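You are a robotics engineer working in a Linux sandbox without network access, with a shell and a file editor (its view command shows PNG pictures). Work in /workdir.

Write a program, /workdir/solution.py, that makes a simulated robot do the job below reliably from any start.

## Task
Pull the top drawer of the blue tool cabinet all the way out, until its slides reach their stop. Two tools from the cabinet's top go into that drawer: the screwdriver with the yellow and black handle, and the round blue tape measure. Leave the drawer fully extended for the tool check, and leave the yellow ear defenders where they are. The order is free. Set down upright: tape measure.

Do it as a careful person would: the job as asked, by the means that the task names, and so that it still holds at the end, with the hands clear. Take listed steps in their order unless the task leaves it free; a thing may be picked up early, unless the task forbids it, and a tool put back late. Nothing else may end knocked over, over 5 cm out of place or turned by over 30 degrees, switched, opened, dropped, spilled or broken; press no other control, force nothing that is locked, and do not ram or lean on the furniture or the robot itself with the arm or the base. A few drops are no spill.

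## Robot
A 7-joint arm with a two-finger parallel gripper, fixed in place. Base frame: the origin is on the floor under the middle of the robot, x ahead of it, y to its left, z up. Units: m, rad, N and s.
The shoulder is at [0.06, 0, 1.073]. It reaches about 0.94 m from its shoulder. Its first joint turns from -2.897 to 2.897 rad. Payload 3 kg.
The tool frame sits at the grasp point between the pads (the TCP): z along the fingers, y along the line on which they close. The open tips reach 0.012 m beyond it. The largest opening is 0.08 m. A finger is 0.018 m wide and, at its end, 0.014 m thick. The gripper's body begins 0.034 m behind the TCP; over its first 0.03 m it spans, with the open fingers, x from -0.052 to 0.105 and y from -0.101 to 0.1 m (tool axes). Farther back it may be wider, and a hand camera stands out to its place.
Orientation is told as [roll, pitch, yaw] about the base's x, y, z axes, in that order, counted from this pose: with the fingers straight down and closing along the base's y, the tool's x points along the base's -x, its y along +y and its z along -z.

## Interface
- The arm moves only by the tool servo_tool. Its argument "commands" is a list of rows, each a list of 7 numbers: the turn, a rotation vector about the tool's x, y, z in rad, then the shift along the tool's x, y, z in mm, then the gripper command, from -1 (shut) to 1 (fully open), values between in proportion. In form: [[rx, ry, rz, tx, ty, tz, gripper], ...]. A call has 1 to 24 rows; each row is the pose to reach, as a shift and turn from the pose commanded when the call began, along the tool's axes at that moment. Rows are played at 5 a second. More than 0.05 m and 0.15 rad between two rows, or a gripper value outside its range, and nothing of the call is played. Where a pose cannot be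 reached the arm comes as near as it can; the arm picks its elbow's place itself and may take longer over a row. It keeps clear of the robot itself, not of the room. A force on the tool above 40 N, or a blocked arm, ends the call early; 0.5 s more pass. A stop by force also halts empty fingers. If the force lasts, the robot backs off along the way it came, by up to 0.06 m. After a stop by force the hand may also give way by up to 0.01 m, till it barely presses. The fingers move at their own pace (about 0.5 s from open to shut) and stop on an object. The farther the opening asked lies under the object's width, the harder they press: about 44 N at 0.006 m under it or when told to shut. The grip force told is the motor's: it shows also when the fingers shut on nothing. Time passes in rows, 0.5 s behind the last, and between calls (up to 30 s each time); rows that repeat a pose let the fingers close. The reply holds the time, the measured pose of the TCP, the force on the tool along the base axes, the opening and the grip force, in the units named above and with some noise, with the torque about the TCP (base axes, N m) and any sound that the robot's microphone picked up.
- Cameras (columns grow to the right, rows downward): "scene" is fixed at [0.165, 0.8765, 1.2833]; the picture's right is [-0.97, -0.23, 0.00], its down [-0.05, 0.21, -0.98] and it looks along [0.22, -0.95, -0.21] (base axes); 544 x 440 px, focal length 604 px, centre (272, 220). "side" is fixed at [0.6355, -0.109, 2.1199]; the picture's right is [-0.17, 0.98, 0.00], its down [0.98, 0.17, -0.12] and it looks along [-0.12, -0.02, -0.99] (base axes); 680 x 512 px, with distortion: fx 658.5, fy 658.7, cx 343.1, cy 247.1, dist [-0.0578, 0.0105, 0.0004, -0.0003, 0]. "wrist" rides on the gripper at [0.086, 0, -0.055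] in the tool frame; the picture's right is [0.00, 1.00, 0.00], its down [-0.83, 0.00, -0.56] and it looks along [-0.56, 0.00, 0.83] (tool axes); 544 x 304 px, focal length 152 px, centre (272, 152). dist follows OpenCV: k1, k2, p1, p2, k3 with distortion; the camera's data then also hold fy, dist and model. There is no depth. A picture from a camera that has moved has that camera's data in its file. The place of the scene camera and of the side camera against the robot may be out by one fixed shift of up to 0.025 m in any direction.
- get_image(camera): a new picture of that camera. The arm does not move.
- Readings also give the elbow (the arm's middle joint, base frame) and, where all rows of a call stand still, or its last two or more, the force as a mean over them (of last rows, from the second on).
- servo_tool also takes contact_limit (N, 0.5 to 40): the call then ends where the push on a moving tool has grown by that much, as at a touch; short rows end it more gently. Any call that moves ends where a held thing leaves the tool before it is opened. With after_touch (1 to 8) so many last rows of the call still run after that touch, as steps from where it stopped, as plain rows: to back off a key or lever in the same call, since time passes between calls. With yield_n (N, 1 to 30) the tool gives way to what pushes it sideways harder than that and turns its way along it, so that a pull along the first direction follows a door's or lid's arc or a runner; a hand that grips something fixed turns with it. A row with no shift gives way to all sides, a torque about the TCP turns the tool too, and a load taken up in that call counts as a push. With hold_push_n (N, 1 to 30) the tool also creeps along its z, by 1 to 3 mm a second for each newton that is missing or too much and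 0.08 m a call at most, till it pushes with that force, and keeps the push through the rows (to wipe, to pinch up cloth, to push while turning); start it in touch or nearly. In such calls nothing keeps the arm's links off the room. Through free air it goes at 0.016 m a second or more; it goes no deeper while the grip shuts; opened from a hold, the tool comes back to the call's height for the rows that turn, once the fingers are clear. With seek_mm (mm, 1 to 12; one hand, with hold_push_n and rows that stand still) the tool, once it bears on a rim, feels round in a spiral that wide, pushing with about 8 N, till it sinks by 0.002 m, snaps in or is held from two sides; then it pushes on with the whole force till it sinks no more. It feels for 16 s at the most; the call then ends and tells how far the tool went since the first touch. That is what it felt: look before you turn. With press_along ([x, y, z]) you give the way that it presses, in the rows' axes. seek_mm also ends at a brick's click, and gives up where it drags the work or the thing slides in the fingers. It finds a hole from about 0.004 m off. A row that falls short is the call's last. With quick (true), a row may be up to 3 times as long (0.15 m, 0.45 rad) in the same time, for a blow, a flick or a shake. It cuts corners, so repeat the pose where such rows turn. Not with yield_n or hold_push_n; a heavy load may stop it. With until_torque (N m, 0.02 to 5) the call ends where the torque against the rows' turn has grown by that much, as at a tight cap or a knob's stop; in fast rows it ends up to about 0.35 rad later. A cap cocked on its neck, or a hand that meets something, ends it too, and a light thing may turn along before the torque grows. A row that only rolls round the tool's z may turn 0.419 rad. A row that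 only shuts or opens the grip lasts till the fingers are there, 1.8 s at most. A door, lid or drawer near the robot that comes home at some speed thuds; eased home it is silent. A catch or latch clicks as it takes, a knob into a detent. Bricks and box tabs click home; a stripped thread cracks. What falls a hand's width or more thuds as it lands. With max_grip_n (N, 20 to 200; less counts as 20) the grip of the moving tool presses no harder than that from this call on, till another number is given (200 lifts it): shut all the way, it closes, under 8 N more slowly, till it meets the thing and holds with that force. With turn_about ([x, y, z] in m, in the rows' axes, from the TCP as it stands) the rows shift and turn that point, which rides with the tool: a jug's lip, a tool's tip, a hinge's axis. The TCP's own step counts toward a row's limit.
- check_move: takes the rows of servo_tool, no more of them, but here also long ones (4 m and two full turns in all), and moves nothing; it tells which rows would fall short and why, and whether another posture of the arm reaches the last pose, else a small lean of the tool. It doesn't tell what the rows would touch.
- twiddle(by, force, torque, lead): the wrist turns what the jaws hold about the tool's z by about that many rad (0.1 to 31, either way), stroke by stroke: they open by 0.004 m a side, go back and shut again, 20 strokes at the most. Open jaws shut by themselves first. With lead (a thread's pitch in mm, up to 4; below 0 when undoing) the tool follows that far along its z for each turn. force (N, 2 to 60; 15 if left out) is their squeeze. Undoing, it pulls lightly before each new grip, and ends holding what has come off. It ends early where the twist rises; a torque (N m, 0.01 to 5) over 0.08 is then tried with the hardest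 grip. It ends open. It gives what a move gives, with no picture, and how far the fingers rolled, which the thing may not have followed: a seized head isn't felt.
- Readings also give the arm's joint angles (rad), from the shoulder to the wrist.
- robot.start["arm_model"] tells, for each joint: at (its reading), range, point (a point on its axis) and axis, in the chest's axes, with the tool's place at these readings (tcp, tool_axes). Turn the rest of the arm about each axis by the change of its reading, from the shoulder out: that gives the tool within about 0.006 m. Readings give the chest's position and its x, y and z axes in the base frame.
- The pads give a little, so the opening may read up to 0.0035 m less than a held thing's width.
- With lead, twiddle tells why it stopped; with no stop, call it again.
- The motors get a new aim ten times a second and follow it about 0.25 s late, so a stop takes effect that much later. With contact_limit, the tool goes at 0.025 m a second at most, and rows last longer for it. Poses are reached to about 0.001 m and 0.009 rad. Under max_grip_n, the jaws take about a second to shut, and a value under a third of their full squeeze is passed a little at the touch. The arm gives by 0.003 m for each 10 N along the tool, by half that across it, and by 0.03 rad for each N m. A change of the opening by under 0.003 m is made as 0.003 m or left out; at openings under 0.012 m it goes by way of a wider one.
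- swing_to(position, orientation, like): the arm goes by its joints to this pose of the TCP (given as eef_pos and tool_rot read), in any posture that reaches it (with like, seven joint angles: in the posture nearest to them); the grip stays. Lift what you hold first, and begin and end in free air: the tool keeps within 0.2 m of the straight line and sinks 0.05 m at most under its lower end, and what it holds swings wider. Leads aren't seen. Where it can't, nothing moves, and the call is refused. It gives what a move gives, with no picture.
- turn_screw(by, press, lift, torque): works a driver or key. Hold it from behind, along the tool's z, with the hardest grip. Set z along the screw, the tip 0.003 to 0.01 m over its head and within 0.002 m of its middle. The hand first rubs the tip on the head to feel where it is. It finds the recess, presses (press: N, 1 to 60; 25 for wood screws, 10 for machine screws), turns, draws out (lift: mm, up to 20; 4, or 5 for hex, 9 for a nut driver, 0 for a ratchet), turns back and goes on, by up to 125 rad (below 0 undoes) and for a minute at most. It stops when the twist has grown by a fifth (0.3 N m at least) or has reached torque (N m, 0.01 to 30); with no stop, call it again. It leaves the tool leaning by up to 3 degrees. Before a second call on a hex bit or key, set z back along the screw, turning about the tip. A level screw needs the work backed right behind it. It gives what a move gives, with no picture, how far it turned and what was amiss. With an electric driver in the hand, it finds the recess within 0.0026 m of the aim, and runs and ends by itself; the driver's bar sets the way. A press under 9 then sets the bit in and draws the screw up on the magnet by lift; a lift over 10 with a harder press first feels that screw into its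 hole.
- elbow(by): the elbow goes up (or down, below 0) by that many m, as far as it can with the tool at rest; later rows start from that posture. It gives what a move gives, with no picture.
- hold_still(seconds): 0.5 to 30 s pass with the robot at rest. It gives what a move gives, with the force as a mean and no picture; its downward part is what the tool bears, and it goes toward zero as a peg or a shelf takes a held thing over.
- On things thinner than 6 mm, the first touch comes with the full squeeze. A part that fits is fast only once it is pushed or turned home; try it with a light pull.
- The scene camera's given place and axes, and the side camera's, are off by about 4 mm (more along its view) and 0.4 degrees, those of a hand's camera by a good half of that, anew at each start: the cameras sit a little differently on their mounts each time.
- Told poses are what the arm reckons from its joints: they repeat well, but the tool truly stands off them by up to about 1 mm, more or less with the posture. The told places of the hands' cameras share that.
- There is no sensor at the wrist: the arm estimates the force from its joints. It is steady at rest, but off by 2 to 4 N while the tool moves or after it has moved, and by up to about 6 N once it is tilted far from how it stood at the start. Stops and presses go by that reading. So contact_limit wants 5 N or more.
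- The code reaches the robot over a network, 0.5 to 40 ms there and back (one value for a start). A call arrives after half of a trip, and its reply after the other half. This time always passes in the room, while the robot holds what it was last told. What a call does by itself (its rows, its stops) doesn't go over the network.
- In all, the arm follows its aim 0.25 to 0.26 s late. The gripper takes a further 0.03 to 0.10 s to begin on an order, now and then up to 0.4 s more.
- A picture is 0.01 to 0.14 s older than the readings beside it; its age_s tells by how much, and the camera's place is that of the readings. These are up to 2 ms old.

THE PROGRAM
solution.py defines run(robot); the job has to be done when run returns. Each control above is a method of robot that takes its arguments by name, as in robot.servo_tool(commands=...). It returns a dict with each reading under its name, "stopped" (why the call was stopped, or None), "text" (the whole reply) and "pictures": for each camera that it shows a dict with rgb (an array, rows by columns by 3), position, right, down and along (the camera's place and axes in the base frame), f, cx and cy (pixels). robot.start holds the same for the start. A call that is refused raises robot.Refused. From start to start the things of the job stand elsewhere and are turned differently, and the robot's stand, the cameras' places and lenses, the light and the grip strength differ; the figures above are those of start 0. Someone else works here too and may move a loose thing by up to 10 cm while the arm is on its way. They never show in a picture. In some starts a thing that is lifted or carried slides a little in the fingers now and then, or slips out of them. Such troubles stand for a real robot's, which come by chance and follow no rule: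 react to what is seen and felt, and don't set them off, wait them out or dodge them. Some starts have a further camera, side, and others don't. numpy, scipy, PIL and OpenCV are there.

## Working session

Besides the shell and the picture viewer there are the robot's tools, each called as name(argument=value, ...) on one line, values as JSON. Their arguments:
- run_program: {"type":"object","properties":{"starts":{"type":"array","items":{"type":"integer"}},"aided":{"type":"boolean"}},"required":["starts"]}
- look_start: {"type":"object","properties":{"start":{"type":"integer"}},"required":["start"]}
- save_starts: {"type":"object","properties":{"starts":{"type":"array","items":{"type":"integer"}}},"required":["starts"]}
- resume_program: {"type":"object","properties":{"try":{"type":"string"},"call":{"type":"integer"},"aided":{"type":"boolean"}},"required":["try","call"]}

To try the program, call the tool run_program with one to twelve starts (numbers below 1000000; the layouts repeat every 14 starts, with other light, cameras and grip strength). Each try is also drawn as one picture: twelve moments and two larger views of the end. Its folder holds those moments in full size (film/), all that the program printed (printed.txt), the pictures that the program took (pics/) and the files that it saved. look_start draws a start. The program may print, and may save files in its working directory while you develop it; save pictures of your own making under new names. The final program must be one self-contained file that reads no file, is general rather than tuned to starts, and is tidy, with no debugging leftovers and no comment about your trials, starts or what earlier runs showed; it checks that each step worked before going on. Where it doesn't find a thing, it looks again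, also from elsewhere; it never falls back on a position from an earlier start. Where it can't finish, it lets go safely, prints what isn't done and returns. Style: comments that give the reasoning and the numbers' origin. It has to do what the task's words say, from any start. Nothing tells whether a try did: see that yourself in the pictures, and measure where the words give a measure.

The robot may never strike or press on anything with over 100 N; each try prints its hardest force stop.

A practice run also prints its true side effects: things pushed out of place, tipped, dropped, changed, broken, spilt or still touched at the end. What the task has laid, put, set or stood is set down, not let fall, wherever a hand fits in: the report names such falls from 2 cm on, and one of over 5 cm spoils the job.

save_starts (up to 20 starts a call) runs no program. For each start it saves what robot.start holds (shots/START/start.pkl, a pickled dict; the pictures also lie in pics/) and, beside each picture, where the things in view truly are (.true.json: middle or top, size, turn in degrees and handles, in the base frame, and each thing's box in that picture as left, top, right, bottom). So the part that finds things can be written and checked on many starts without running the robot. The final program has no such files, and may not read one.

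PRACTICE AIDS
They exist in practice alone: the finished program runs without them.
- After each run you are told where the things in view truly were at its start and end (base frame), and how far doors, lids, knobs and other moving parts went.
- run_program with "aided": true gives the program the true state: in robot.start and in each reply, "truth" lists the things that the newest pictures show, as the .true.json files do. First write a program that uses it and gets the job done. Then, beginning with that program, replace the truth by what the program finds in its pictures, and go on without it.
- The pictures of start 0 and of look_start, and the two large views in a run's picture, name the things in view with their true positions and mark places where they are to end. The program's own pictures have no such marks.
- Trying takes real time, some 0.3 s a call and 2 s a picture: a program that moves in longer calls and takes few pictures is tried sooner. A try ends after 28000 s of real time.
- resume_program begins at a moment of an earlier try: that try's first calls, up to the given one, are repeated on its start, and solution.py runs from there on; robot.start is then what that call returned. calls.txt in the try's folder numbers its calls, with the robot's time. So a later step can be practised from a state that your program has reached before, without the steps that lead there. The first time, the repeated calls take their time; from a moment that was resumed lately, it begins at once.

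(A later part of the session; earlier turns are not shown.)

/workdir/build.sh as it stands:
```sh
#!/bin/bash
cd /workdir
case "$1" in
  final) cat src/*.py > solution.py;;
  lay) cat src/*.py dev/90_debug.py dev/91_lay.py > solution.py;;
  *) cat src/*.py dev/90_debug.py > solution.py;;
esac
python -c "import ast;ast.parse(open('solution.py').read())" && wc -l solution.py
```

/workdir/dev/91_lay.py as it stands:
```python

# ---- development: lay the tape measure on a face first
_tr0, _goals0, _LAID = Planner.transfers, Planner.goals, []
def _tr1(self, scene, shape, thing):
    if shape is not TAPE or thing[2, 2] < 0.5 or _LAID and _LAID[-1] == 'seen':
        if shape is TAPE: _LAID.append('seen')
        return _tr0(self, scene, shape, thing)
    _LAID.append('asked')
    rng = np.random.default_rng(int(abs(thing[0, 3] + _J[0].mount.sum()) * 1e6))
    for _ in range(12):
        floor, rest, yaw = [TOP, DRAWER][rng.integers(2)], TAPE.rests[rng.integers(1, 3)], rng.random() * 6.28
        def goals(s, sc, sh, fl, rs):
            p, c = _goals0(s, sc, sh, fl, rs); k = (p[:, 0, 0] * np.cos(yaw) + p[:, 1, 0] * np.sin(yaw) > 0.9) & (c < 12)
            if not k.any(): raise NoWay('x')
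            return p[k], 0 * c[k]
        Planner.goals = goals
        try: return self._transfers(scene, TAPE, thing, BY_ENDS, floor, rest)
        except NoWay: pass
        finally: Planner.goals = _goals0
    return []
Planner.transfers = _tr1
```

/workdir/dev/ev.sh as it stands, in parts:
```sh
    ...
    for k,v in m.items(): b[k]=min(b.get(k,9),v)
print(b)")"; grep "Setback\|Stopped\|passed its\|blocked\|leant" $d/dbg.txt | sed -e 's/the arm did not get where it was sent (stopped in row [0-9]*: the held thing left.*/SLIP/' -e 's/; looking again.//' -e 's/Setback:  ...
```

run_program(starts=[2014,2015,2016,2017,2018,2019,2020,2021,2022,2023,2024,2025])

```text
start 2014: the program ran to its end; ended at 382 s after 195 calls; force stops 0; side effects: none; picture: runs/030_start2014/film.png
truly, at the start (base frame, m): top tool cabinet drawer middle [0.35, -0.621, 0.872], slid to 0.0 (shut 0.0, open 0.375); flat screwdriver middle [0.182, -0.661, 0.975], turned 65.0 degrees; tape measure middle [0.197, -0.837, 0.993], turned 4.0 degrees
truly, at the end (base frame, m): top tool cabinet drawer middle [0.35, -0.246, 0.872], slid to 0.375 (shut 0.0, open 0.375); flat screwdriver middle [0.438, -0.327, 0.863], turned 107.0 degrees; top tool cabinet drawer inside top [0.35, -0.336, 0.852], turned 180.0 degrees; tape measure middle [0.563, -0.233, 0.886], turned 136.0 degrees; cross screwdriver middle [0.25, -0.396, 0.867], turned 0.0 degrees
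truly, parts that move: top tool cabinet drawer slides from 0 (shut) to 375 (open) mm: 0 at the start, 0 to 375 on the way, 375 at the end; second tool cabinet drawer slides from 0 (shut) to 375 (open) mm: 0 at the start, 0 to 0 on the way, 0 at the end; third tool cabinet drawer slides from 0 (shut) to 375 (open) mm: 0 at the start, 0 to 0 on the way, 0 at the end; fourth tool cabinet drawer slides from 0 (shut) to 375 (open) mm: 0 at the start, 0 to 0 on the way, 0 at the end
Done: the drawer is out at its stop, with the screwdriver and the upright tape measure in it.

start 2015: the program ran to its end; ended at 259 s after 131 calls; force stops 0; side effects: none; picture: runs/030_start2015/film.png
truly, at the start (base frame, m): top tool cabinet drawer middle [0.621, 0.35, 0.872], slid to 0.0 (shut 0.0, open 0.375); flat screwdriver middle [0.75, 0.169, 0.975], turned 174.0 degrees; tape measure middle [0.591, 0.346, 0.993], turned 39.0 degrees
truly, at the end (base frame, m): top tool cabinet drawer middle [0.279, 0.35, 0.872], slid to 0.3417 (shut 0.0, open 0.375); flat screwdriver middle [0.312, 0.496, 0.867], turned -165.0 degrees; top tool cabinet drawer inside top [0.369, 0.35, 0.852], turned -90.0 degrees; tape measure middle [0.235, 0.393, 0.886], turned -180.0 degrees; ear defenders middle [0.868, 0.5, 1.001], turned 20.0 degrees
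truly, parts that move: top tool cabinet drawer slides from 0 (shut) to 375 (open) mm: 0 at the start, 0 to 342.1 on the way, 341.7 at the end; second tool cabinet drawer slides from 0 (shut) to 375 (open) mm: 0 at the start, 0 to 0 on the way, 0 at the end; third tool cabinet drawer slides from 0 (shut) to 375 (open) mm: 0 at the start, 0 to 0 on the way, 0 at the end; fourth tool cabinet drawer slides from 0 (shut) to 375 (open) mm: 0 at the start, 0 to 0 on the way, 0 at the end
Not done: something bars the drawer's way 0.033 m before its slides' stop.

start 2016: the program ran to its end; ended at 416 s after 217 calls; force stops 0; side effects: none; picture: runs/030_start2016/film.png
truly, at the start (base frame, m): top tool cabinet drawer middle [0.722, -0.227, 0.872], slid to 0.0 (shut 0.0, open 0.375); flat screwdriver middle [0.785, -0.404, 0.975], turned -29.0 degrees; tape measure middle [0.645, -0.444, 0.993], turned 46.0 degrees
truly, at the end (base frame, m): top tool cabinet drawer middle [0.457, 0.038, 0.872], slid to 0.375 (shut 0.0, open 0.375); flat screwdriver middle [0.643, 0.113, 0.867], turned -45.0 degrees; top tool cabinet drawer inside top [0.52, -0.025, 0.852], turned -135.0 degrees; tape measure middle [0.622, 0.006, 0.886], turned 135.0 degrees; ear defenders middle [0.946, -0.239, 1.001], turned -25.0 degrees; cross screwdriver middle [0.492, -0.138, 0.867], turned 45.0 degrees
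truly, parts that move: top tool cabinet drawer slides from 0 (shut) to 375 (open) mm: 0 at the start, 0 to 375 on the way, 375 at the end; second tool cabinet drawer slides from 0 (shut) to 375 (open) mm: 0 at the start, 0 to 0 on the way, 0 at the end; third tool cabinet drawer slides from 0 (shut) to 375 (open) mm: 0 at the start, 0 to 0 on the way, 0 at the end; fourth tool cabinet drawer slides from 0 (shut) to 375 (open) mm: 0 at the start, 0 to 0 on the way, 0 at the end
Done: the drawer is out at its stop, with the screwdriver and the upright tape measure in it.

start 2017: the program ran to its end; ended at 218 s after 112 calls; force stops 0; side effects: none; picture: runs/030_start2017/film.png
truly, at the start (base frame, m): top tool cabinet drawer middle [0.671, 0.4, 0.872], slid to 0.0 (shut 0.0, open 0.375); flat screwdriver middle [0.73, 0.146, 0.975], turned 46.0 degrees; tape measure middle [0.803, 0.297, 0.993], turned 4.0 degrees
truly, at the end (base frame, m): top tool cabinet drawer middle [0.296, 0.4, 0.872], slid to 0.375 (shut 0.0, open 0.375); flat screwdriver middle [0.375, 0.56, 0.867], turned -180.0 degrees; top tool cabinet drawer inside top [0.386, 0.4, 0.852], turned -90.0 degrees; tape measure middle [0.479, 0.427, 0.886], turned 0.0 degrees; ear defenders middle [0.714, 0.55, 1.001], turned 20.0 degrees
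truly, parts that move: top tool cabinet drawer slides from 0 (shut) to 375 (open) mm: 0 at the start, 0 to 375 on the way, 375 at the end; second tool cabinet drawer slides from 0 (shut) to 375 (open) mm: 0 at the start, 0 to 0 on the way, 0 at the end; third tool cabinet drawer slides from 0 (shut) to 375 (open) mm: 0 at the start, 0 to 0 on the way, 0 at the end; fourth tool cabinet drawer slides from 0 (shut) to 375 (open) mm: 0 at the start, 0 to 0 on the way, 0 at the end
Done: the drawer is out at its stop, with the screwdriver and the upright tape measure in it.

start 2018: the program ran to its end; ended at 216 s after 112 calls; force stops 0; side effects: none; picture: runs/030_start2018/film.png
truly, at the start (base frame, m): top tool cabinet drawer middle [0.722, -0.227, 0.872], slid to 0.0 (shut 0.0, open 0.375); flat screwdriver middle [0.704, -0.467, 0.975], turned 61.0 degrees; tape measure middle [0.678, -0.179, 0.993], turned -28.0 degrees
truly, at the end (base frame, m): top tool cabinet drawer middle [0.457, 0.038, 0.872], slid to 0.375 (shut 0.0, open 0.375); flat screwdriver middle [0.618, 0.108, 0.867], turned 134.0 degrees; top tool cabinet drawer inside top [0.52, -0.025, 0.852], turned -135.0 degrees; tape measure middle [0.491, 0.131, 0.886], turned -45.0 degrees; ear defenders middle [0.929, -0.16, 1.001], turned -25.0 degrees; cross screwdriver middle [0.492, -0.139, 0.867], turned 45.0 degrees
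truly, parts that move: top tool cabinet drawer slides from 0 (shut) to 375 (open) mm: 0 at the start, 0 to 375 on the way, 375 at the end; second tool cabinet drawer slides from 0 (shut) to 375 (open) mm: 0 at the start, 0 to 0 on the way, 0 at the end; third tool cabinet drawer slides from 0 (shut) to 375 (open) mm: 0 at the start, 0 to 0 on the way, 0 at the end; fourth tool cabinet drawer slides from 0 (shut) to 375 (open) mm: 0 at the start, 0 to 0 on the way, 0 at the end
Done: the drawer is out at its stop, with the screwdriver and the upright tape measure in it.

start 2019: the program ran to its end; ended at 213 s after 112 calls; force stops 0; side effects: none; picture: runs/030_start2019/film.png
truly, at the start (base frame, m): top tool cabinet drawer middle [0.722, 0.268, 0.872], slid to 0.0 (shut 0.0, open 0.375); flat screwdriver middle [0.822, 0.023, 0.975], turned -133.0 degrees; tape measure middle [0.624, 0.169, 0.993], turned -129.0 degrees
truly, at the end (base frame, m): top tool cabinet drawer middle [0.457, 0.533, 0.872], slid to 0.375 (shut 0.0, open 0.375); flat screwdriver middle [0.526, 0.55, 0.867], turned -60.0 degrees; top tool cabinet drawer inside top [0.52, 0.47, 0.852], turned -135.0 degrees; tape measure middle [0.654, 0.466, 0.886], turned 135.0 degrees; ear defenders middle [1.0, 0.202, 1.001], turned -25.0 degrees
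truly, parts that move: top tool cabinet drawer slides from 0 (shut) to 375 (open) mm: 0 at the start, 0 to 375 on the way, 375 at the end; second tool cabinet drawer slides from 0 (shut) to 375 (open) mm: 0 at the start, 0 to 0 on the way, 0 at the end; third tool cabinet drawer slides from 0 (shut) to 375 (open) mm: 0 at the start, 0 to 0 on the way, 0 at the end; fourth tool cabinet drawer slides from 0 (shut) to 375 (open) mm: 0 at the start, 0 to 0 on the way, 0 at the end
Done: the drawer is out at its stop, with the screwdriver and the upright tape measure in it.

start 2020: the program ran to its end; ended at 281 s after 140 calls; force stops 0; side effects: none; picture: runs/030_start2020/film.png
truly, at the start (base frame, m): top tool cabinet drawer middle [0.621, 0.4, 0.872], slid to 0.0 (shut 0.0, open 0.375); flat screwdriver middle [0.581, 0.249, 0.975], turned 119.0 degrees; tape measure middle [0.809, 0.195, 0.993], turned 147.0 degrees
truly, at the end (base frame, m): top tool cabinet drawer middle [0.246, 0.4, 0.872], slid to 0.375 (shut 0.0, open 0.375); flat screwdriver middle [0.327, 0.519, 0.867], turned 179.0 degrees; top tool cabinet drawer inside top [0.336, 0.4, 0.852], turned -90.0 degrees; tape measure middle [0.205, 0.611, 0.886], turned -180.0 degrees; ear defenders middle [0.788, 0.55, 1.001], turned 20.0 degrees
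truly, parts that move: top tool cabinet drawer slides from 0 (shut) to 375 (open) mm: 0 at the start, 0 to 375 on the way, 375 at the end; second tool cabinet drawer slides from 0 (shut) to 375 (open) mm: 0 at the start, 0 to 0 on the way, 0 at the end; third tool cabinet drawer slides from 0 (shut) to 375 (open) mm: 0 at the start, 0 to 0 on the way, 0 at the end; fourth tool cabinet drawer slides from 0 (shut) to 375 (open) mm: 0 at the start, 0 to 0 on the way, 0 at the end
Done: the drawer is out at its stop, with the screwdriver and the upright tape measure in it.

start 2021: the program ran to its end; ended at 427 s after 225 calls; force stops 0; side effects: none; picture: runs/030_start2021/film.png
truly, at the start (base frame, m): top tool cabinet drawer middle [0.671, 0.3, 0.872], slid to 0.0 (shut 0.0, open 0.375); flat screwdriver middle [0.777, 0.054, 0.975], turned 27.0 degrees; tape measure middle [0.605, 0.228, 0.993], turned -72.0 degrees
truly, at the end (base frame, m): top tool cabinet drawer middle [0.296, 0.3, 0.872], slid to 0.375 (shut 0.0, open 0.375); flat screwdriver middle [0.328, 0.501, 0.867], turned 152.0 degrees; top tool cabinet drawer inside top [0.386, 0.3, 0.852], turned -90.0 degrees; tape measure middle [0.256, 0.331, 0.886], turned 15.0 degrees; cross screwdriver middle [0.446, 0.2, 0.867], turned 90.0 degrees
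truly, parts that move: top tool cabinet drawer slides from 0 (shut) to 375 (open) mm: 0 at the start, 0 to 375 on the way, 375 at the end; second tool cabinet drawer slides from 0 (shut) to 375 (open) mm: 0 at the start, 0 to 0 on the way, 0 at the end; third tool cabinet drawer slides from 0 (shut) to 375 (open) mm: 0 at the start, 0 to 0 on the way, 0 at the end; fourth tool cabinet drawer slides from 0 (shut) to 375 (open) mm: 0 at the start, 0 to 0 on the way, 0 at the end
Done: the drawer is out at its stop, with the screwdriver and the upright tape measure in it.

start 2022: the program ran to its end; ended at 214 s after 112 calls; force stops 0; side effects: none; picture: runs/030_start2022/film.png
truly, at the start (base frame, m): top tool cabinet drawer middle [0.521, 0.5, 0.872], slid to 0.0 (shut 0.0, open 0.375); flat screwdriver middle [0.641, 0.431, 0.975], turned 24.0 degrees; tape measure middle [0.502, 0.575, 0.993], turned -142.0 degrees
truly, at the end (base frame, m): top tool cabinet drawer middle [0.146, 0.5, 0.872], slid to 0.375 (shut 0.0, open 0.375); flat screwdriver middle [0.241, 0.669, 0.867], turned 15.0 degrees; top tool cabinet drawer inside top [0.236, 0.5, 0.852], turned -90.0 degrees; tape measure middle [0.334, 0.534, 0.886], turned 180.0 degrees; ear defenders middle [0.729, 0.65, 1.001], turned 20.0 degrees
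truly, parts that move: top tool cabinet drawer slides from 0 (shut) to 375 (open) mm: 0 at the start, 0 to 375 on the way, 375 at the end; second tool cabinet drawer slides from 0 (shut) to 375 (open) mm: 0 at the start, 0 to 0 on the way, 0 at the end; third tool cabinet drawer slides from 0 (shut) to 375 (open) mm: 0 at the start, 0 to 0 on the way, 0 at the end; fourth tool cabinet drawer slides from 0 (shut) to 375 (open) mm: 0 at the start, 0 to 0 on the way, 0 at the end
Done: the drawer is out at its stop, with the screwdriver and the upright tape measure in it.

start 2023: the program ran to its end; ended at 372 s after 196 calls; force stops 0; side effects: none; picture: runs/030_start2023/film.png
truly, at the start (base frame, m): top tool cabinet drawer middle [0.671, 0.35, 0.872], slid to 0.0 (shut 0.0, open 0.375); flat screwdriver middle [0.85, 0.174, 0.975], turned -2.0 degrees; tape measure middle [0.699, 0.269, 0.993], turned 101.0 degrees
truly, at the end (base frame, m): top tool cabinet drawer middle [0.296, 0.35, 0.872], slid to 0.3749 (shut 0.0, open 0.375); flat screwdriver middle [0.376, 0.487, 0.86], turned -104.0 degrees; top tool cabinet drawer inside top [0.386, 0.35, 0.852], turned -90.0 degrees; tape measure middle [0.454, 0.395, 0.886], turned -15.0 degrees; ear defenders middle [0.801, 0.5, 1.001], turned 20.0 degrees
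truly, parts that move: top tool cabinet drawer slides from 0 (shut) to 375 (open) mm: 0 at the start, 0 to 375 on the way, 374.9 at the end; second tool cabinet drawer slides from 0 (shut) to 375 (open) mm: 0 at the start, 0 to 0 on the way, 0 at the end; third tool cabinet drawer slides from 0 (shut) to 375 (open) mm: 0 at the start, 0 to 0 on the way, 0 at the end; fourth tool cabinet drawer slides from 0 (shut) to 375 (open) mm: 0 at the start, 0 to 0 on the way, 0 at the end
Done: the drawer is out at its stop, with the screwdriver and the upright tape measure in it.

start 2024: the program ran to its end; ended at 231 s after 113 calls; force stops 0; side effects: none; picture: runs/030_start2024/film.png
truly, at the start (base frame, m): top tool cabinet drawer middle [0.671, 0.35, 0.872], slid to 0.0 (shut 0.0, open 0.375); flat screwdriver middle [0.574, 0.16, 0.975], turned 90.0 degrees; tape measure middle [0.681, 0.178, 0.993], turned -147.0 degrees
truly, at the end (base frame, m): top tool cabinet drawer middle [0.296, 0.35, 0.872], slid to 0.375 (shut 0.0, open 0.375); flat screwdriver middle [0.345, 0.537, 0.867], turned -180.0 degrees; top tool cabinet drawer inside top [0.386, 0.35, 0.852], turned -90.0 degrees; tape measure middle [0.272, 0.411, 0.886], turned -165.0 degrees; ear defenders middle [0.724, 0.5, 1.001], turned 20.0 degrees
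truly, parts that move: top tool cabinet drawer slides from 0 (shut) to 375 (open) mm: 0 at the start, 0 to 375 on the way, 375 at the end; second tool cabinet drawer slides from 0 (shut) to 375 (open) mm: 0 at the start, 0 to 0 on the way, 0 at the end; third tool cabinet drawer slides from 0 (shut) to 375 (open) mm: 0 at the start, 0 to 0 on the way, 0 at the end; fourth tool cabinet drawer slides from 0 (shut) to 375 (open) mm: 0 at the start, 0 to 0 on the way, 0 at the end
Done: the drawer is out at its stop, with the screwdriver and the upright tape measure in it.

start 2025: the program ran to its end; ended at 374 s after 191 calls; force stops 0; side effects: none; picture: runs/030_start2025/film.png
truly, at the start (base frame, m): top tool cabinet drawer middle [0.671, 0.4, 0.872], slid to 0.0 (shut 0.0, open 0.375); flat screwdriver middle [0.65, 0.334, 0.975], turned 78.0 degrees; tape measure middle [0.851, 0.098, 0.993], turned 164.0 degrees
truly, at the end (base frame, m): top tool cabinet drawer middle [0.296, 0.4, 0.872], slid to 0.375 (shut 0.0, open 0.375); flat screwdriver middle [0.347, 0.567, 0.867], turned 180.0 degrees; top tool cabinet drawer inside top [0.386, 0.4, 0.852], turned -90.0 degrees; tape measure middle [0.286, 0.463, 0.886], turned -30.0 degrees
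truly, parts that move: top tool cabinet drawer slides from 0 (shut) to 375 (open) mm: 0 at the start, 0 to 375 on the way, 375 at the end; second tool cabinet drawer slides from 0 (shut) to 375 (open) mm: 0 at the start, 0 to 0 on the way, 0 at the end; third tool cabinet drawer slides from 0 (shut) to 375 (open) mm: 0 at the start, 0 to 0 on the way, 0 at the end; fourth tool cabinet drawer slides from 0 (shut) to 375 (open) mm: 0 at the start, 0 to 0 on the way, 0 at the end
Done: the drawer is out at its stop, with the screwdriver and the upright tape measure in it.
```

```bash
cd /workdir && for d in runs/030_start*; do echo -n "$(basename $d): "; grep -h "drawn to\|shut 0.05" $d/dbg.txt | awk '{ if ($2=="shut") printf "shut %s | ", $3; else printf "%s->%s | ", $4, $NF }'; echo; done; for s in 2014 2016 2020 2021 2023 2025; do echo "== $s"; grep -h "approach\|Setback\|left the tool\|SOUND\|feel left.*expected': 0.028" runs/030_start$s/dbg.txt | sed -e 's/corr.*lift/lift/' -e 's/the commanded pose is now the measured one//' | cut -c1-200; done
```

```text
030_start2014: 0.1781->0.0241 | shut 0.0541 | 0.3136->0.0538 | 0.3738->0.0538 | 
030_start2015: 0.1786->0.0238 | shut 0.0539 | 0.3125->0.0539 | 0.3414->0.054 | shut 0.0539 | 0.3425->0.0539 | 0.3423->0.0539 | 
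030_start2016: 0.1781->0.0239 | shut 0.054 | 0.3123->0.0539 | 0.3743->0.0539 | 
030_start2017: 0.1781->0.0239 | shut 0.0541 | 0.3132->0.0541 | 0.3737->0.0541 | 
030_start2018: 0.1786->0.024 | shut 0.054 | 0.3140->0.054 | 0.3734->0.054 | 
030_start2019: 0.1778->0.024 | shut 0.054 | 0.3118->0.054 | 0.3755->0.054 | 
030_start2020: 0.1776->0.0239 | shut 0.054 | 0.3118->0.054 | 0.3735->0.054 | 
030_start2021: 0.1786->0.0239 | shut 0.054 | 0.3119->0.054 | 0.3737->0.054 | 
030_start2022: 0.1781->0.0241 | shut 0.0541 | 0.3113->0.0541 | 0.3768->0.0538 | 
030_start2023: 0.1791->0.0239 | shut 0.054 | 0.3122->0.054 | 0.3743->0.054 | 
030_start2024: 0.1790->0.024 | shut 0.054 | 0.3115->0.054 | 0.3729->0.054 | 
030_start2025: 0.1783->0.0241 | shut 0.054 | 0.3126->0.054 | 0.3746->0.054 | 
== 2014
  #65 approach tape measure [ 0.193 -0.836  0.993] lift 0.04 w 0.071 cost 12.0 tilt 23/23 from [-0.345, 0.1588, 0.9935, -1.5739] goal [0.06, -0.1949, 0.8855, -1.3121]
  #69 stopped: stopped in row 3: the held thing left the tool;  | at [0.1922, -0.8181, 1.0412] F [-0.2, -0.7, -2.8] open 0.0
Setback: the arm did not get where it was sent (stopped in row 3: the held thing left the tool; ); looking again.
  #91 approach tape measure [ 0.195 -0.842  0.993] lift 0.04 w 0.071 cost 11.6 tilt 23/23 from [-0.3513, 0.1572, 0.9935, -1.3709] goal [0.045, -0.1499, 0.8855, -1.574]
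  #95 stopped: stopped in row 3: the held thing left the tool;  | at [0.1932, -0.8289, 1.0446] F [0.6, -0.8, -1.8] open 0.0
Setback: the arm did not get where it was sent (stopped in row 3: the held thing left the tool; ); looking again.
  #123 approach tape measure [ 0.194 -0.838  0.993] lift 0.04 w 0.071 cost 14.1 tilt 15/15 from [-0.3469, 0.1582, 0.9935, -1.5036] goal [0.255, -0.2099, 0.8855, 0.7822]
  #131 feel left 0.0250 {'expected': 0.028} [-0.96   0.284  0.469  2.272  0.232  0.548 -1.489]
Setback: the screwdriver is no longer where it was; looking again.
  #172 approach screwdriver [ 0.253 -0.711  0.975] lift 0.04 w 0.032 cost 3.3 tilt 0/0 from [-0.2197, 0.0989, 0.9755, -0.458] goal [0.105, -0.1048, 0.8675, 0.259]
  #179 feel left 0.0257 {'expected': 0.028} [-0.995  0.319  0.222  2.234 -0.115  0.597  0.618]
== 2016
  #59 approach tape measure [ 0.644 -0.446  0.993] lift 0.04 w 0.032 cost 5.0 tilt 0/0 from [-0.2316, 0.2118, 0.9935, -1.5529] goal [0.09, -0.0604, 0.8855, -3.1394]
  #63 stopped: stopped in row 3: the held thing left the tool;  | at [0.6441, -0.4457, 1.0444] F [-2.5, 0.0, -1.3] open 0.0
Setback: the arm did not get where it was sent (stopped in row 3: the held thing left the tool; ); looking again.
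  #84 approach tape measure [ 0.645 -0.443  0.993] lift 0.04 w 0.032 cost 4.8 tilt 8/8 from [-0.2299, 0.2104, 0.9935, -1.5679] goal [0.105, -0.0896, 0.8855, 0.0029]
  #92 feel left 0.0250 {'expected': 0.028} [-0.075  0.33   0.066  2.098  0.096  0.812  0.707]
  #114 approach screwdriver [ 0.732 -0.376  0.975] lift 0.04 w 0.032 cost 6.0 tilt 0/0 from [-0.2439, 0.1006, 0.9755, -2.8629] goal [0.21, -0.1797, 0.8675, -3.1384]
Setback: the screwdriver is not between the jaws; looking again.
  #139 approach screwdriver [ 0.643 -0.33   0.975] lift 0.04 w 0.032 cost 5.5 tilt 0/0 from [-0.1483, 0.1316, 0.9755, -2.8556] goal [0.225, -0.1796, 0.8675, -3.1389]
  #147 stopped: stopped in row 1: the held thing left the tool;  | at [0.6048, 0.1501, 0.8982] F [-0.4, -1.0, 0.2] open 0.0
  #147 feel left 0.0537 {'expected': 0.028} [-0.183  0.33   0.456  2.159 -0.223  0.696  1.211]
Setback: the screwdriver is not between the jaws; looking again.
  #169 approach screwdriver [0.602 0.157 0.867] lift 0.04 w 0.032 cost 2.2 tilt 0/0 from [0.2256, -0.1835, 0.8675, 3.1205] goal [0.225, -0.165, 0.8675, -3.1392]
  #173 stopped: stopped in row 3: the held thing left the tool;  | at [0.6065, 0.1531, 0.9092] F [0.2, -0.3, -0.8] open 0.0
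Setback: the arm did not get where it was sent (stopped in row 3: the held thing left the tool; ); looking again.
  #195 approach screwdriver [0.599 0.16  0.867] lift 0.04 w 0.032 cost 1.9 tilt 0/0 from [0.2299, -0.1826, 0.8675, -3.1317] goal [0.225, -0.18, 0.8675, -3.1395]
  #201 feel left 0.0250 {'expected': 0.028} [ 0.26   0.354  0.01   2.166 -0.007  0.623  1.061]
== 2020
  #59 approach tape measure [0.811 0.196 0.993] lift 0.04 w 0.032 cost 10.0 tilt 8/8 from [-0.3208, 0.2044, 0.9935, -0.5493] goal [0.2849, -0.2242, 0.8855, -0.0004]
  #65 stopped: stopped in row 14: the held thing left the tool;  | at [0.2635, 0.583, 1.0439] F [1.6, 0.2, -0.8] open 0.0
  #65 SOUND [0.0001, -0.0001, 1.0729]
stopped in row 14: the held thing left the tool; 
Setback: the arm did not get where it was sent (stopped in row 14: the held thing left the tool; ); looking again.
  #87 approach tape measure [0.284 0.573 0.885] lift 0.06 w 0.032 cost 9.6 tilt 10/8 from [0.2059, -0.1729, 0.8855, -0.0244] goal [0.285, -0.2101, 0.8855, -0.001]
  #94 feel left 0.0251 {'expected': 0.028} [ 1.74   0.464 -0.4    1.948  0.068  0.733 -1.813]
  #116 approach screwdriver [0.608 0.196 0.975] lift 0.04 w 0.032 cost 4.0 tilt 0/0 from [-0.1181, 0.204, 0.9755, -1.085] goal [0.1051, -0.1198, 0.8675, -0.0006]
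  #124 feel left 0.0237 {'expected': 0.028} [ 0.59   0.508  0.445  1.984 -0.319  0.717  1.223]
== 2021
  #60 approach tape measure [0.608 0.229 0.993] lift 0.04 w 0.032 cost 7.6 tilt 15/15 from [-0.0668, 0.0719, 0.9935, 1.8088] goal [0.2851, -0.03, 0.8855, -2.8782]
  #67 feel left 0.0252 {'expected': 0.028} [ 0.171 -0.08   0.817  2.62   0.325  0.805 -2.677]
  #92 approach screwdriver [0.722 0.026 0.975] lift 0.04 w 0.032 cost 4.3 tilt 0/0 from [-0.1818, 0.2739, 0.9755, -2.6932] goal [0.135, -0.1202, 0.8675, 0.001]
Setback: the screwdriver is not between the jaws; looking again.
  #118 approach screwdriver [0.813 0.02  0.975] lift 0.04 w 0.032 cost 4.5 tilt 0/0 from [-0.2726, 0.2801, 0.9755, -2.6546] goal [0.15, -0.1352, 0.8675, 0.0005]
  #122 stopped: stopped in row 3: the held thing left the tool;  | at [0.811, 0.023, 1.0175] F [-0.1, 0.3, 0.3] open 0.0
Setback: the arm did not get where it was sent (stopped in row 3: the held thing left the tool; ); looking again.
  #145 approach screwdriver [0.809 0.019 0.975] lift 0.04 w 0.032 cost 4.3 tilt 0/0 from [-0.2679, 0.2814, 0.9755, -2.6464] goal [0.135, -0.1201, 0.8675, 0.0009]
  #150 stopped: stopped in row 18: the held thing left the tool;  | at [0.6049, 0.2191, 1.0186] F [0.7, -1.1, 0.3] open 0.0
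Setback: the arm did not get where it was sent (stopped in row 18: the held thing left the tool; ); looking again.
  #173 approach screwdriver [0.638 0.177 0.975] lift 0.04 w 0.032 cost 4.0 tilt 0/0 from [-0.0971, 0.1231, 0.9755, -1.6167] goal [0.135, -0.1501, 0.8675, 0.001]
  #178 stopped: stopped in row 8: the held thing left the tool;  | at [0.5767, 0.2518, 1.0211] F [0.7, 0.3, -0.6] open 0.0
Setback: the arm did not get where it was sent (stopped in row 8: the held thing left the tool; ); looking again.
  #201 approach screwdriver [0.593 0.207 0.975] lift 0.04 w 0.032 cost 8.0 tilt 7/0 from [-0.0526, 0.094, 0.9755, -1.4997] goal [0.1652, -0.165, 0.8675, -0.5228]
  #208 feel left 0.0258 {'expected': 0.028} [ 0.508  0.375  0.476  2.171 -0.283  0.653 -1.436]
== 2023
  #62 approach tape measure [0.7   0.266 0.993] lift 0.04 w 0.032 cost 5.1 tilt 8/8 from [-0.1584, 0.0849, 0.9935, -1.3699] goal [0.06, -0.0452, 0.8855, 3.1393]
  #67 stopped: stopped in row 13: the held thing left the tool;  | at [0.5618, 0.3475, 1.0436] F [0.2, -0.3, 0.7] open 0.0
Setback: the arm did not get where it was sent (stopped in row 13: the held thing left the tool; ); looking again.
  #89 approach tape measure [0.599 0.313 0.993] lift 0.04 w 0.032 cost 3.4 tilt 8/8 from [-0.0576, 0.038, 0.9935, -2.1867] goal [0.0899, -0.0901, 0.8855, -2.8822]
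  #95 stopped: stopped in row 8: the held thing left the tool;  | at [0.4486, 0.44, 0.931] F [-0.4, -0.5, 1.4] open 0.0
Setback: the arm did not get where it was sent (stopped in row 8: the held thing left the tool; ); looking again.
  #117 approach tape measure [0.452 0.432 0.885] lift 0.06 w 0.032 cost 6.7 tilt 10/8 from [0.0894, -0.0818, 0.8855, -2.8449] goal [0.09, -0.0449, 0.8855, 2.8775]
  #124 feel left 0.0257 {'expected': 0.028} [ 0.888  0.251 -0.077  2.239 -0.171  0.604  1.211]
  #146 approach screwdriver [0.791 0.176 0.975] lift 0.04 w 0.032 cost 5.4 tilt 8/8 from [-0.2495, 0.1759, 0.9755, 3.1007] goal [0.21, -0.1797, 0.8675, 3.1398]
  #150 stopped: stopped in row 3: the held thing left the tool;  | at [0.7961, 0.1753, 1.0202] F [0.1, 0.1, 0.4] open 0.0
Setback: the arm did not get where it was sent (stopped in row 3: the held thing left the tool; ); looking again.
  #172 approach screwdriver [0.788 0.234 0.975] lift 0.04 w 0.032 cost 4.4 tilt 8/8 from [-0.2465, 0.1171, 0.9755, 2.8406] goal [0.15, -0.1947, 0.8675, 1.307]
  #180 feel left 0.0255 {'expected': 0.028} [ 1.014  0.562  0.019  1.775 -0.063  0.935 -0.23 ]
== 2025
  #59 approach tape measure [0.85  0.098 0.993] lift 0.06 w 0.032 cost 8.1 tilt 15/15 from [-0.3101, 0.3023, 0.9935, -0.3031] goal [0.0599, -0.0446, 0.8855, 0.0037]
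  #65 stopped: stopped in row 16: the held thing left the tool;  | at [0.4795, 0.4459, 1.0636] F [-0.7, -0.1, -2.1] open 0.0
  #65 SOUND n: [0.0002, -0.0, 1.0731]
stopped in row 16: the held thing left the tool; 
Setback: the arm did not get where it was sent (stopped in row 16: the held thing left the tool; ); looking again.
  #86 approach tape measure [0.484 0.445 0.885] lift 0.06 w 0.032 cost 10.6 tilt 16/15 from [0.0574, -0.0437, 0.8855, 0.0894] goal [0.255, -0.06, 0.8855, 2.6215]
  #94 feel left 0.0256 {'expected': 0.028} [ 0.559  0.197  0.496  2.342  0.281  0.642 -1.806]
  #116 approach screwdriver [0.637 0.276 0.975] lift 0.04 w 0.032 cost 3.8 tilt 0/0 from [-0.0965, 0.1256, 0.9755, -1.7948] goal [0.15, -0.1651, 0.8675, 0.0025]
  #120 stopped: stopped in row 3: the held thing left the tool;  | at [0.6385, 0.2811, 1.0182] F [-1.6, 0.6, -1.4] open 0.0
Setback: the arm did not get where it was sent (stopped in row 3: the held thing left the tool; ); looking again.
  #142 approach screwdriver [0.629 0.274 0.975] lift 0.04 w 0.032 cost 3.9 tilt 0/0 from [-0.0876, 0.1268, 0.9755, -1.8526] goal [0.1351, -0.1652, 0.8675, 0.0015]
Setback: the fingers met something beside the screwdriver; looking again.
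  #167 approach screwdriver [0.683 0.274 0.975] lift 0.04 w 0.032 cost 3.5 tilt 0/0 from [-0.1415, 0.1272, 0.9755, -1.8035] goal [0.135, -0.165, 0.8675, 0.0017]
  #175 feel left 0.0255 {'expected': 0.028} [ 0.688  0.625  0.382  1.766 -0.309  0.808 -1.918]
```

```bash
cd /workdir && ./build.sh final && awk 'length>120{print FILENAME": "FNR": "length}' solution.py; grep -n "pickle\|dbg\|truth\|open(" solution.py; grep -n -A9 "^# Holds on the drawer" solution.py; tail -20 solution.py; cp solution.py final_v2.py
```

```text
1324 solution.py
760:# Holds on the drawer. pose: the tool's, in the cabinet's frame, on the shut drawer; goal: how far it is drawn.
761-Hold = namedtuple("Hold", "pose width opening body goal")
762-# A shut drawer offers only the lip, to a level hand. With the TCP 4 mm inside the pull's edge,
763-# the pads have 8 mm to spare each way. Near the robot that hold cramps the arm, so as soon as
764-# there is room the hand comes from above and pinches the front and its pull together. Behind the
765-# front, the drawer's wall makes a 4 mm ledge: the finger reaches 8 mm past it, so as not to snap off it.
766-BY_LIP = Hold(tool_pose((PULL_OUT - 0.004, 0, LIP_Z), -X, Y), 0.024, 0.060, BODY, 0.18)
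767-BY_FRONT = Hold(tool_pose(((PULL_OUT - FRONT_THICK) / 2, 0, WALL_Z + 0.004), -Z, Y), 0.054, FULL_OPENING,
768-                hand(FULL_OPENING), TRAVEL)
769-
                    shape = min(waiting, key=lambda candidate: tries[candidate] // 3)
                    tries[shape] += 1
                    both = shape is TAPE and SCREWDRIVER in waiting
                    self.stow(shape, self.room_for(SCREWDRIVER, TAPE) if both else [])
            except Setback as setback:
                print(f"Setback: {setback}; looking again.")
        self.survey(0.0)


def run(robot):
    job = Job(robot)
    # However the work ends, the hand is empty by then and is taken up out of the way.
    for step in (job.work, job.rise):
        try:
            step()
        except Setback as setback:
            print(f"Stopped: {setback}.")
    missing = job.undone()
    print("Not done: " + "; ".join(missing) + "." if missing else
          "Done: the drawer is out at its stop, with the screwdriver and the upright tape measure in it.")
```

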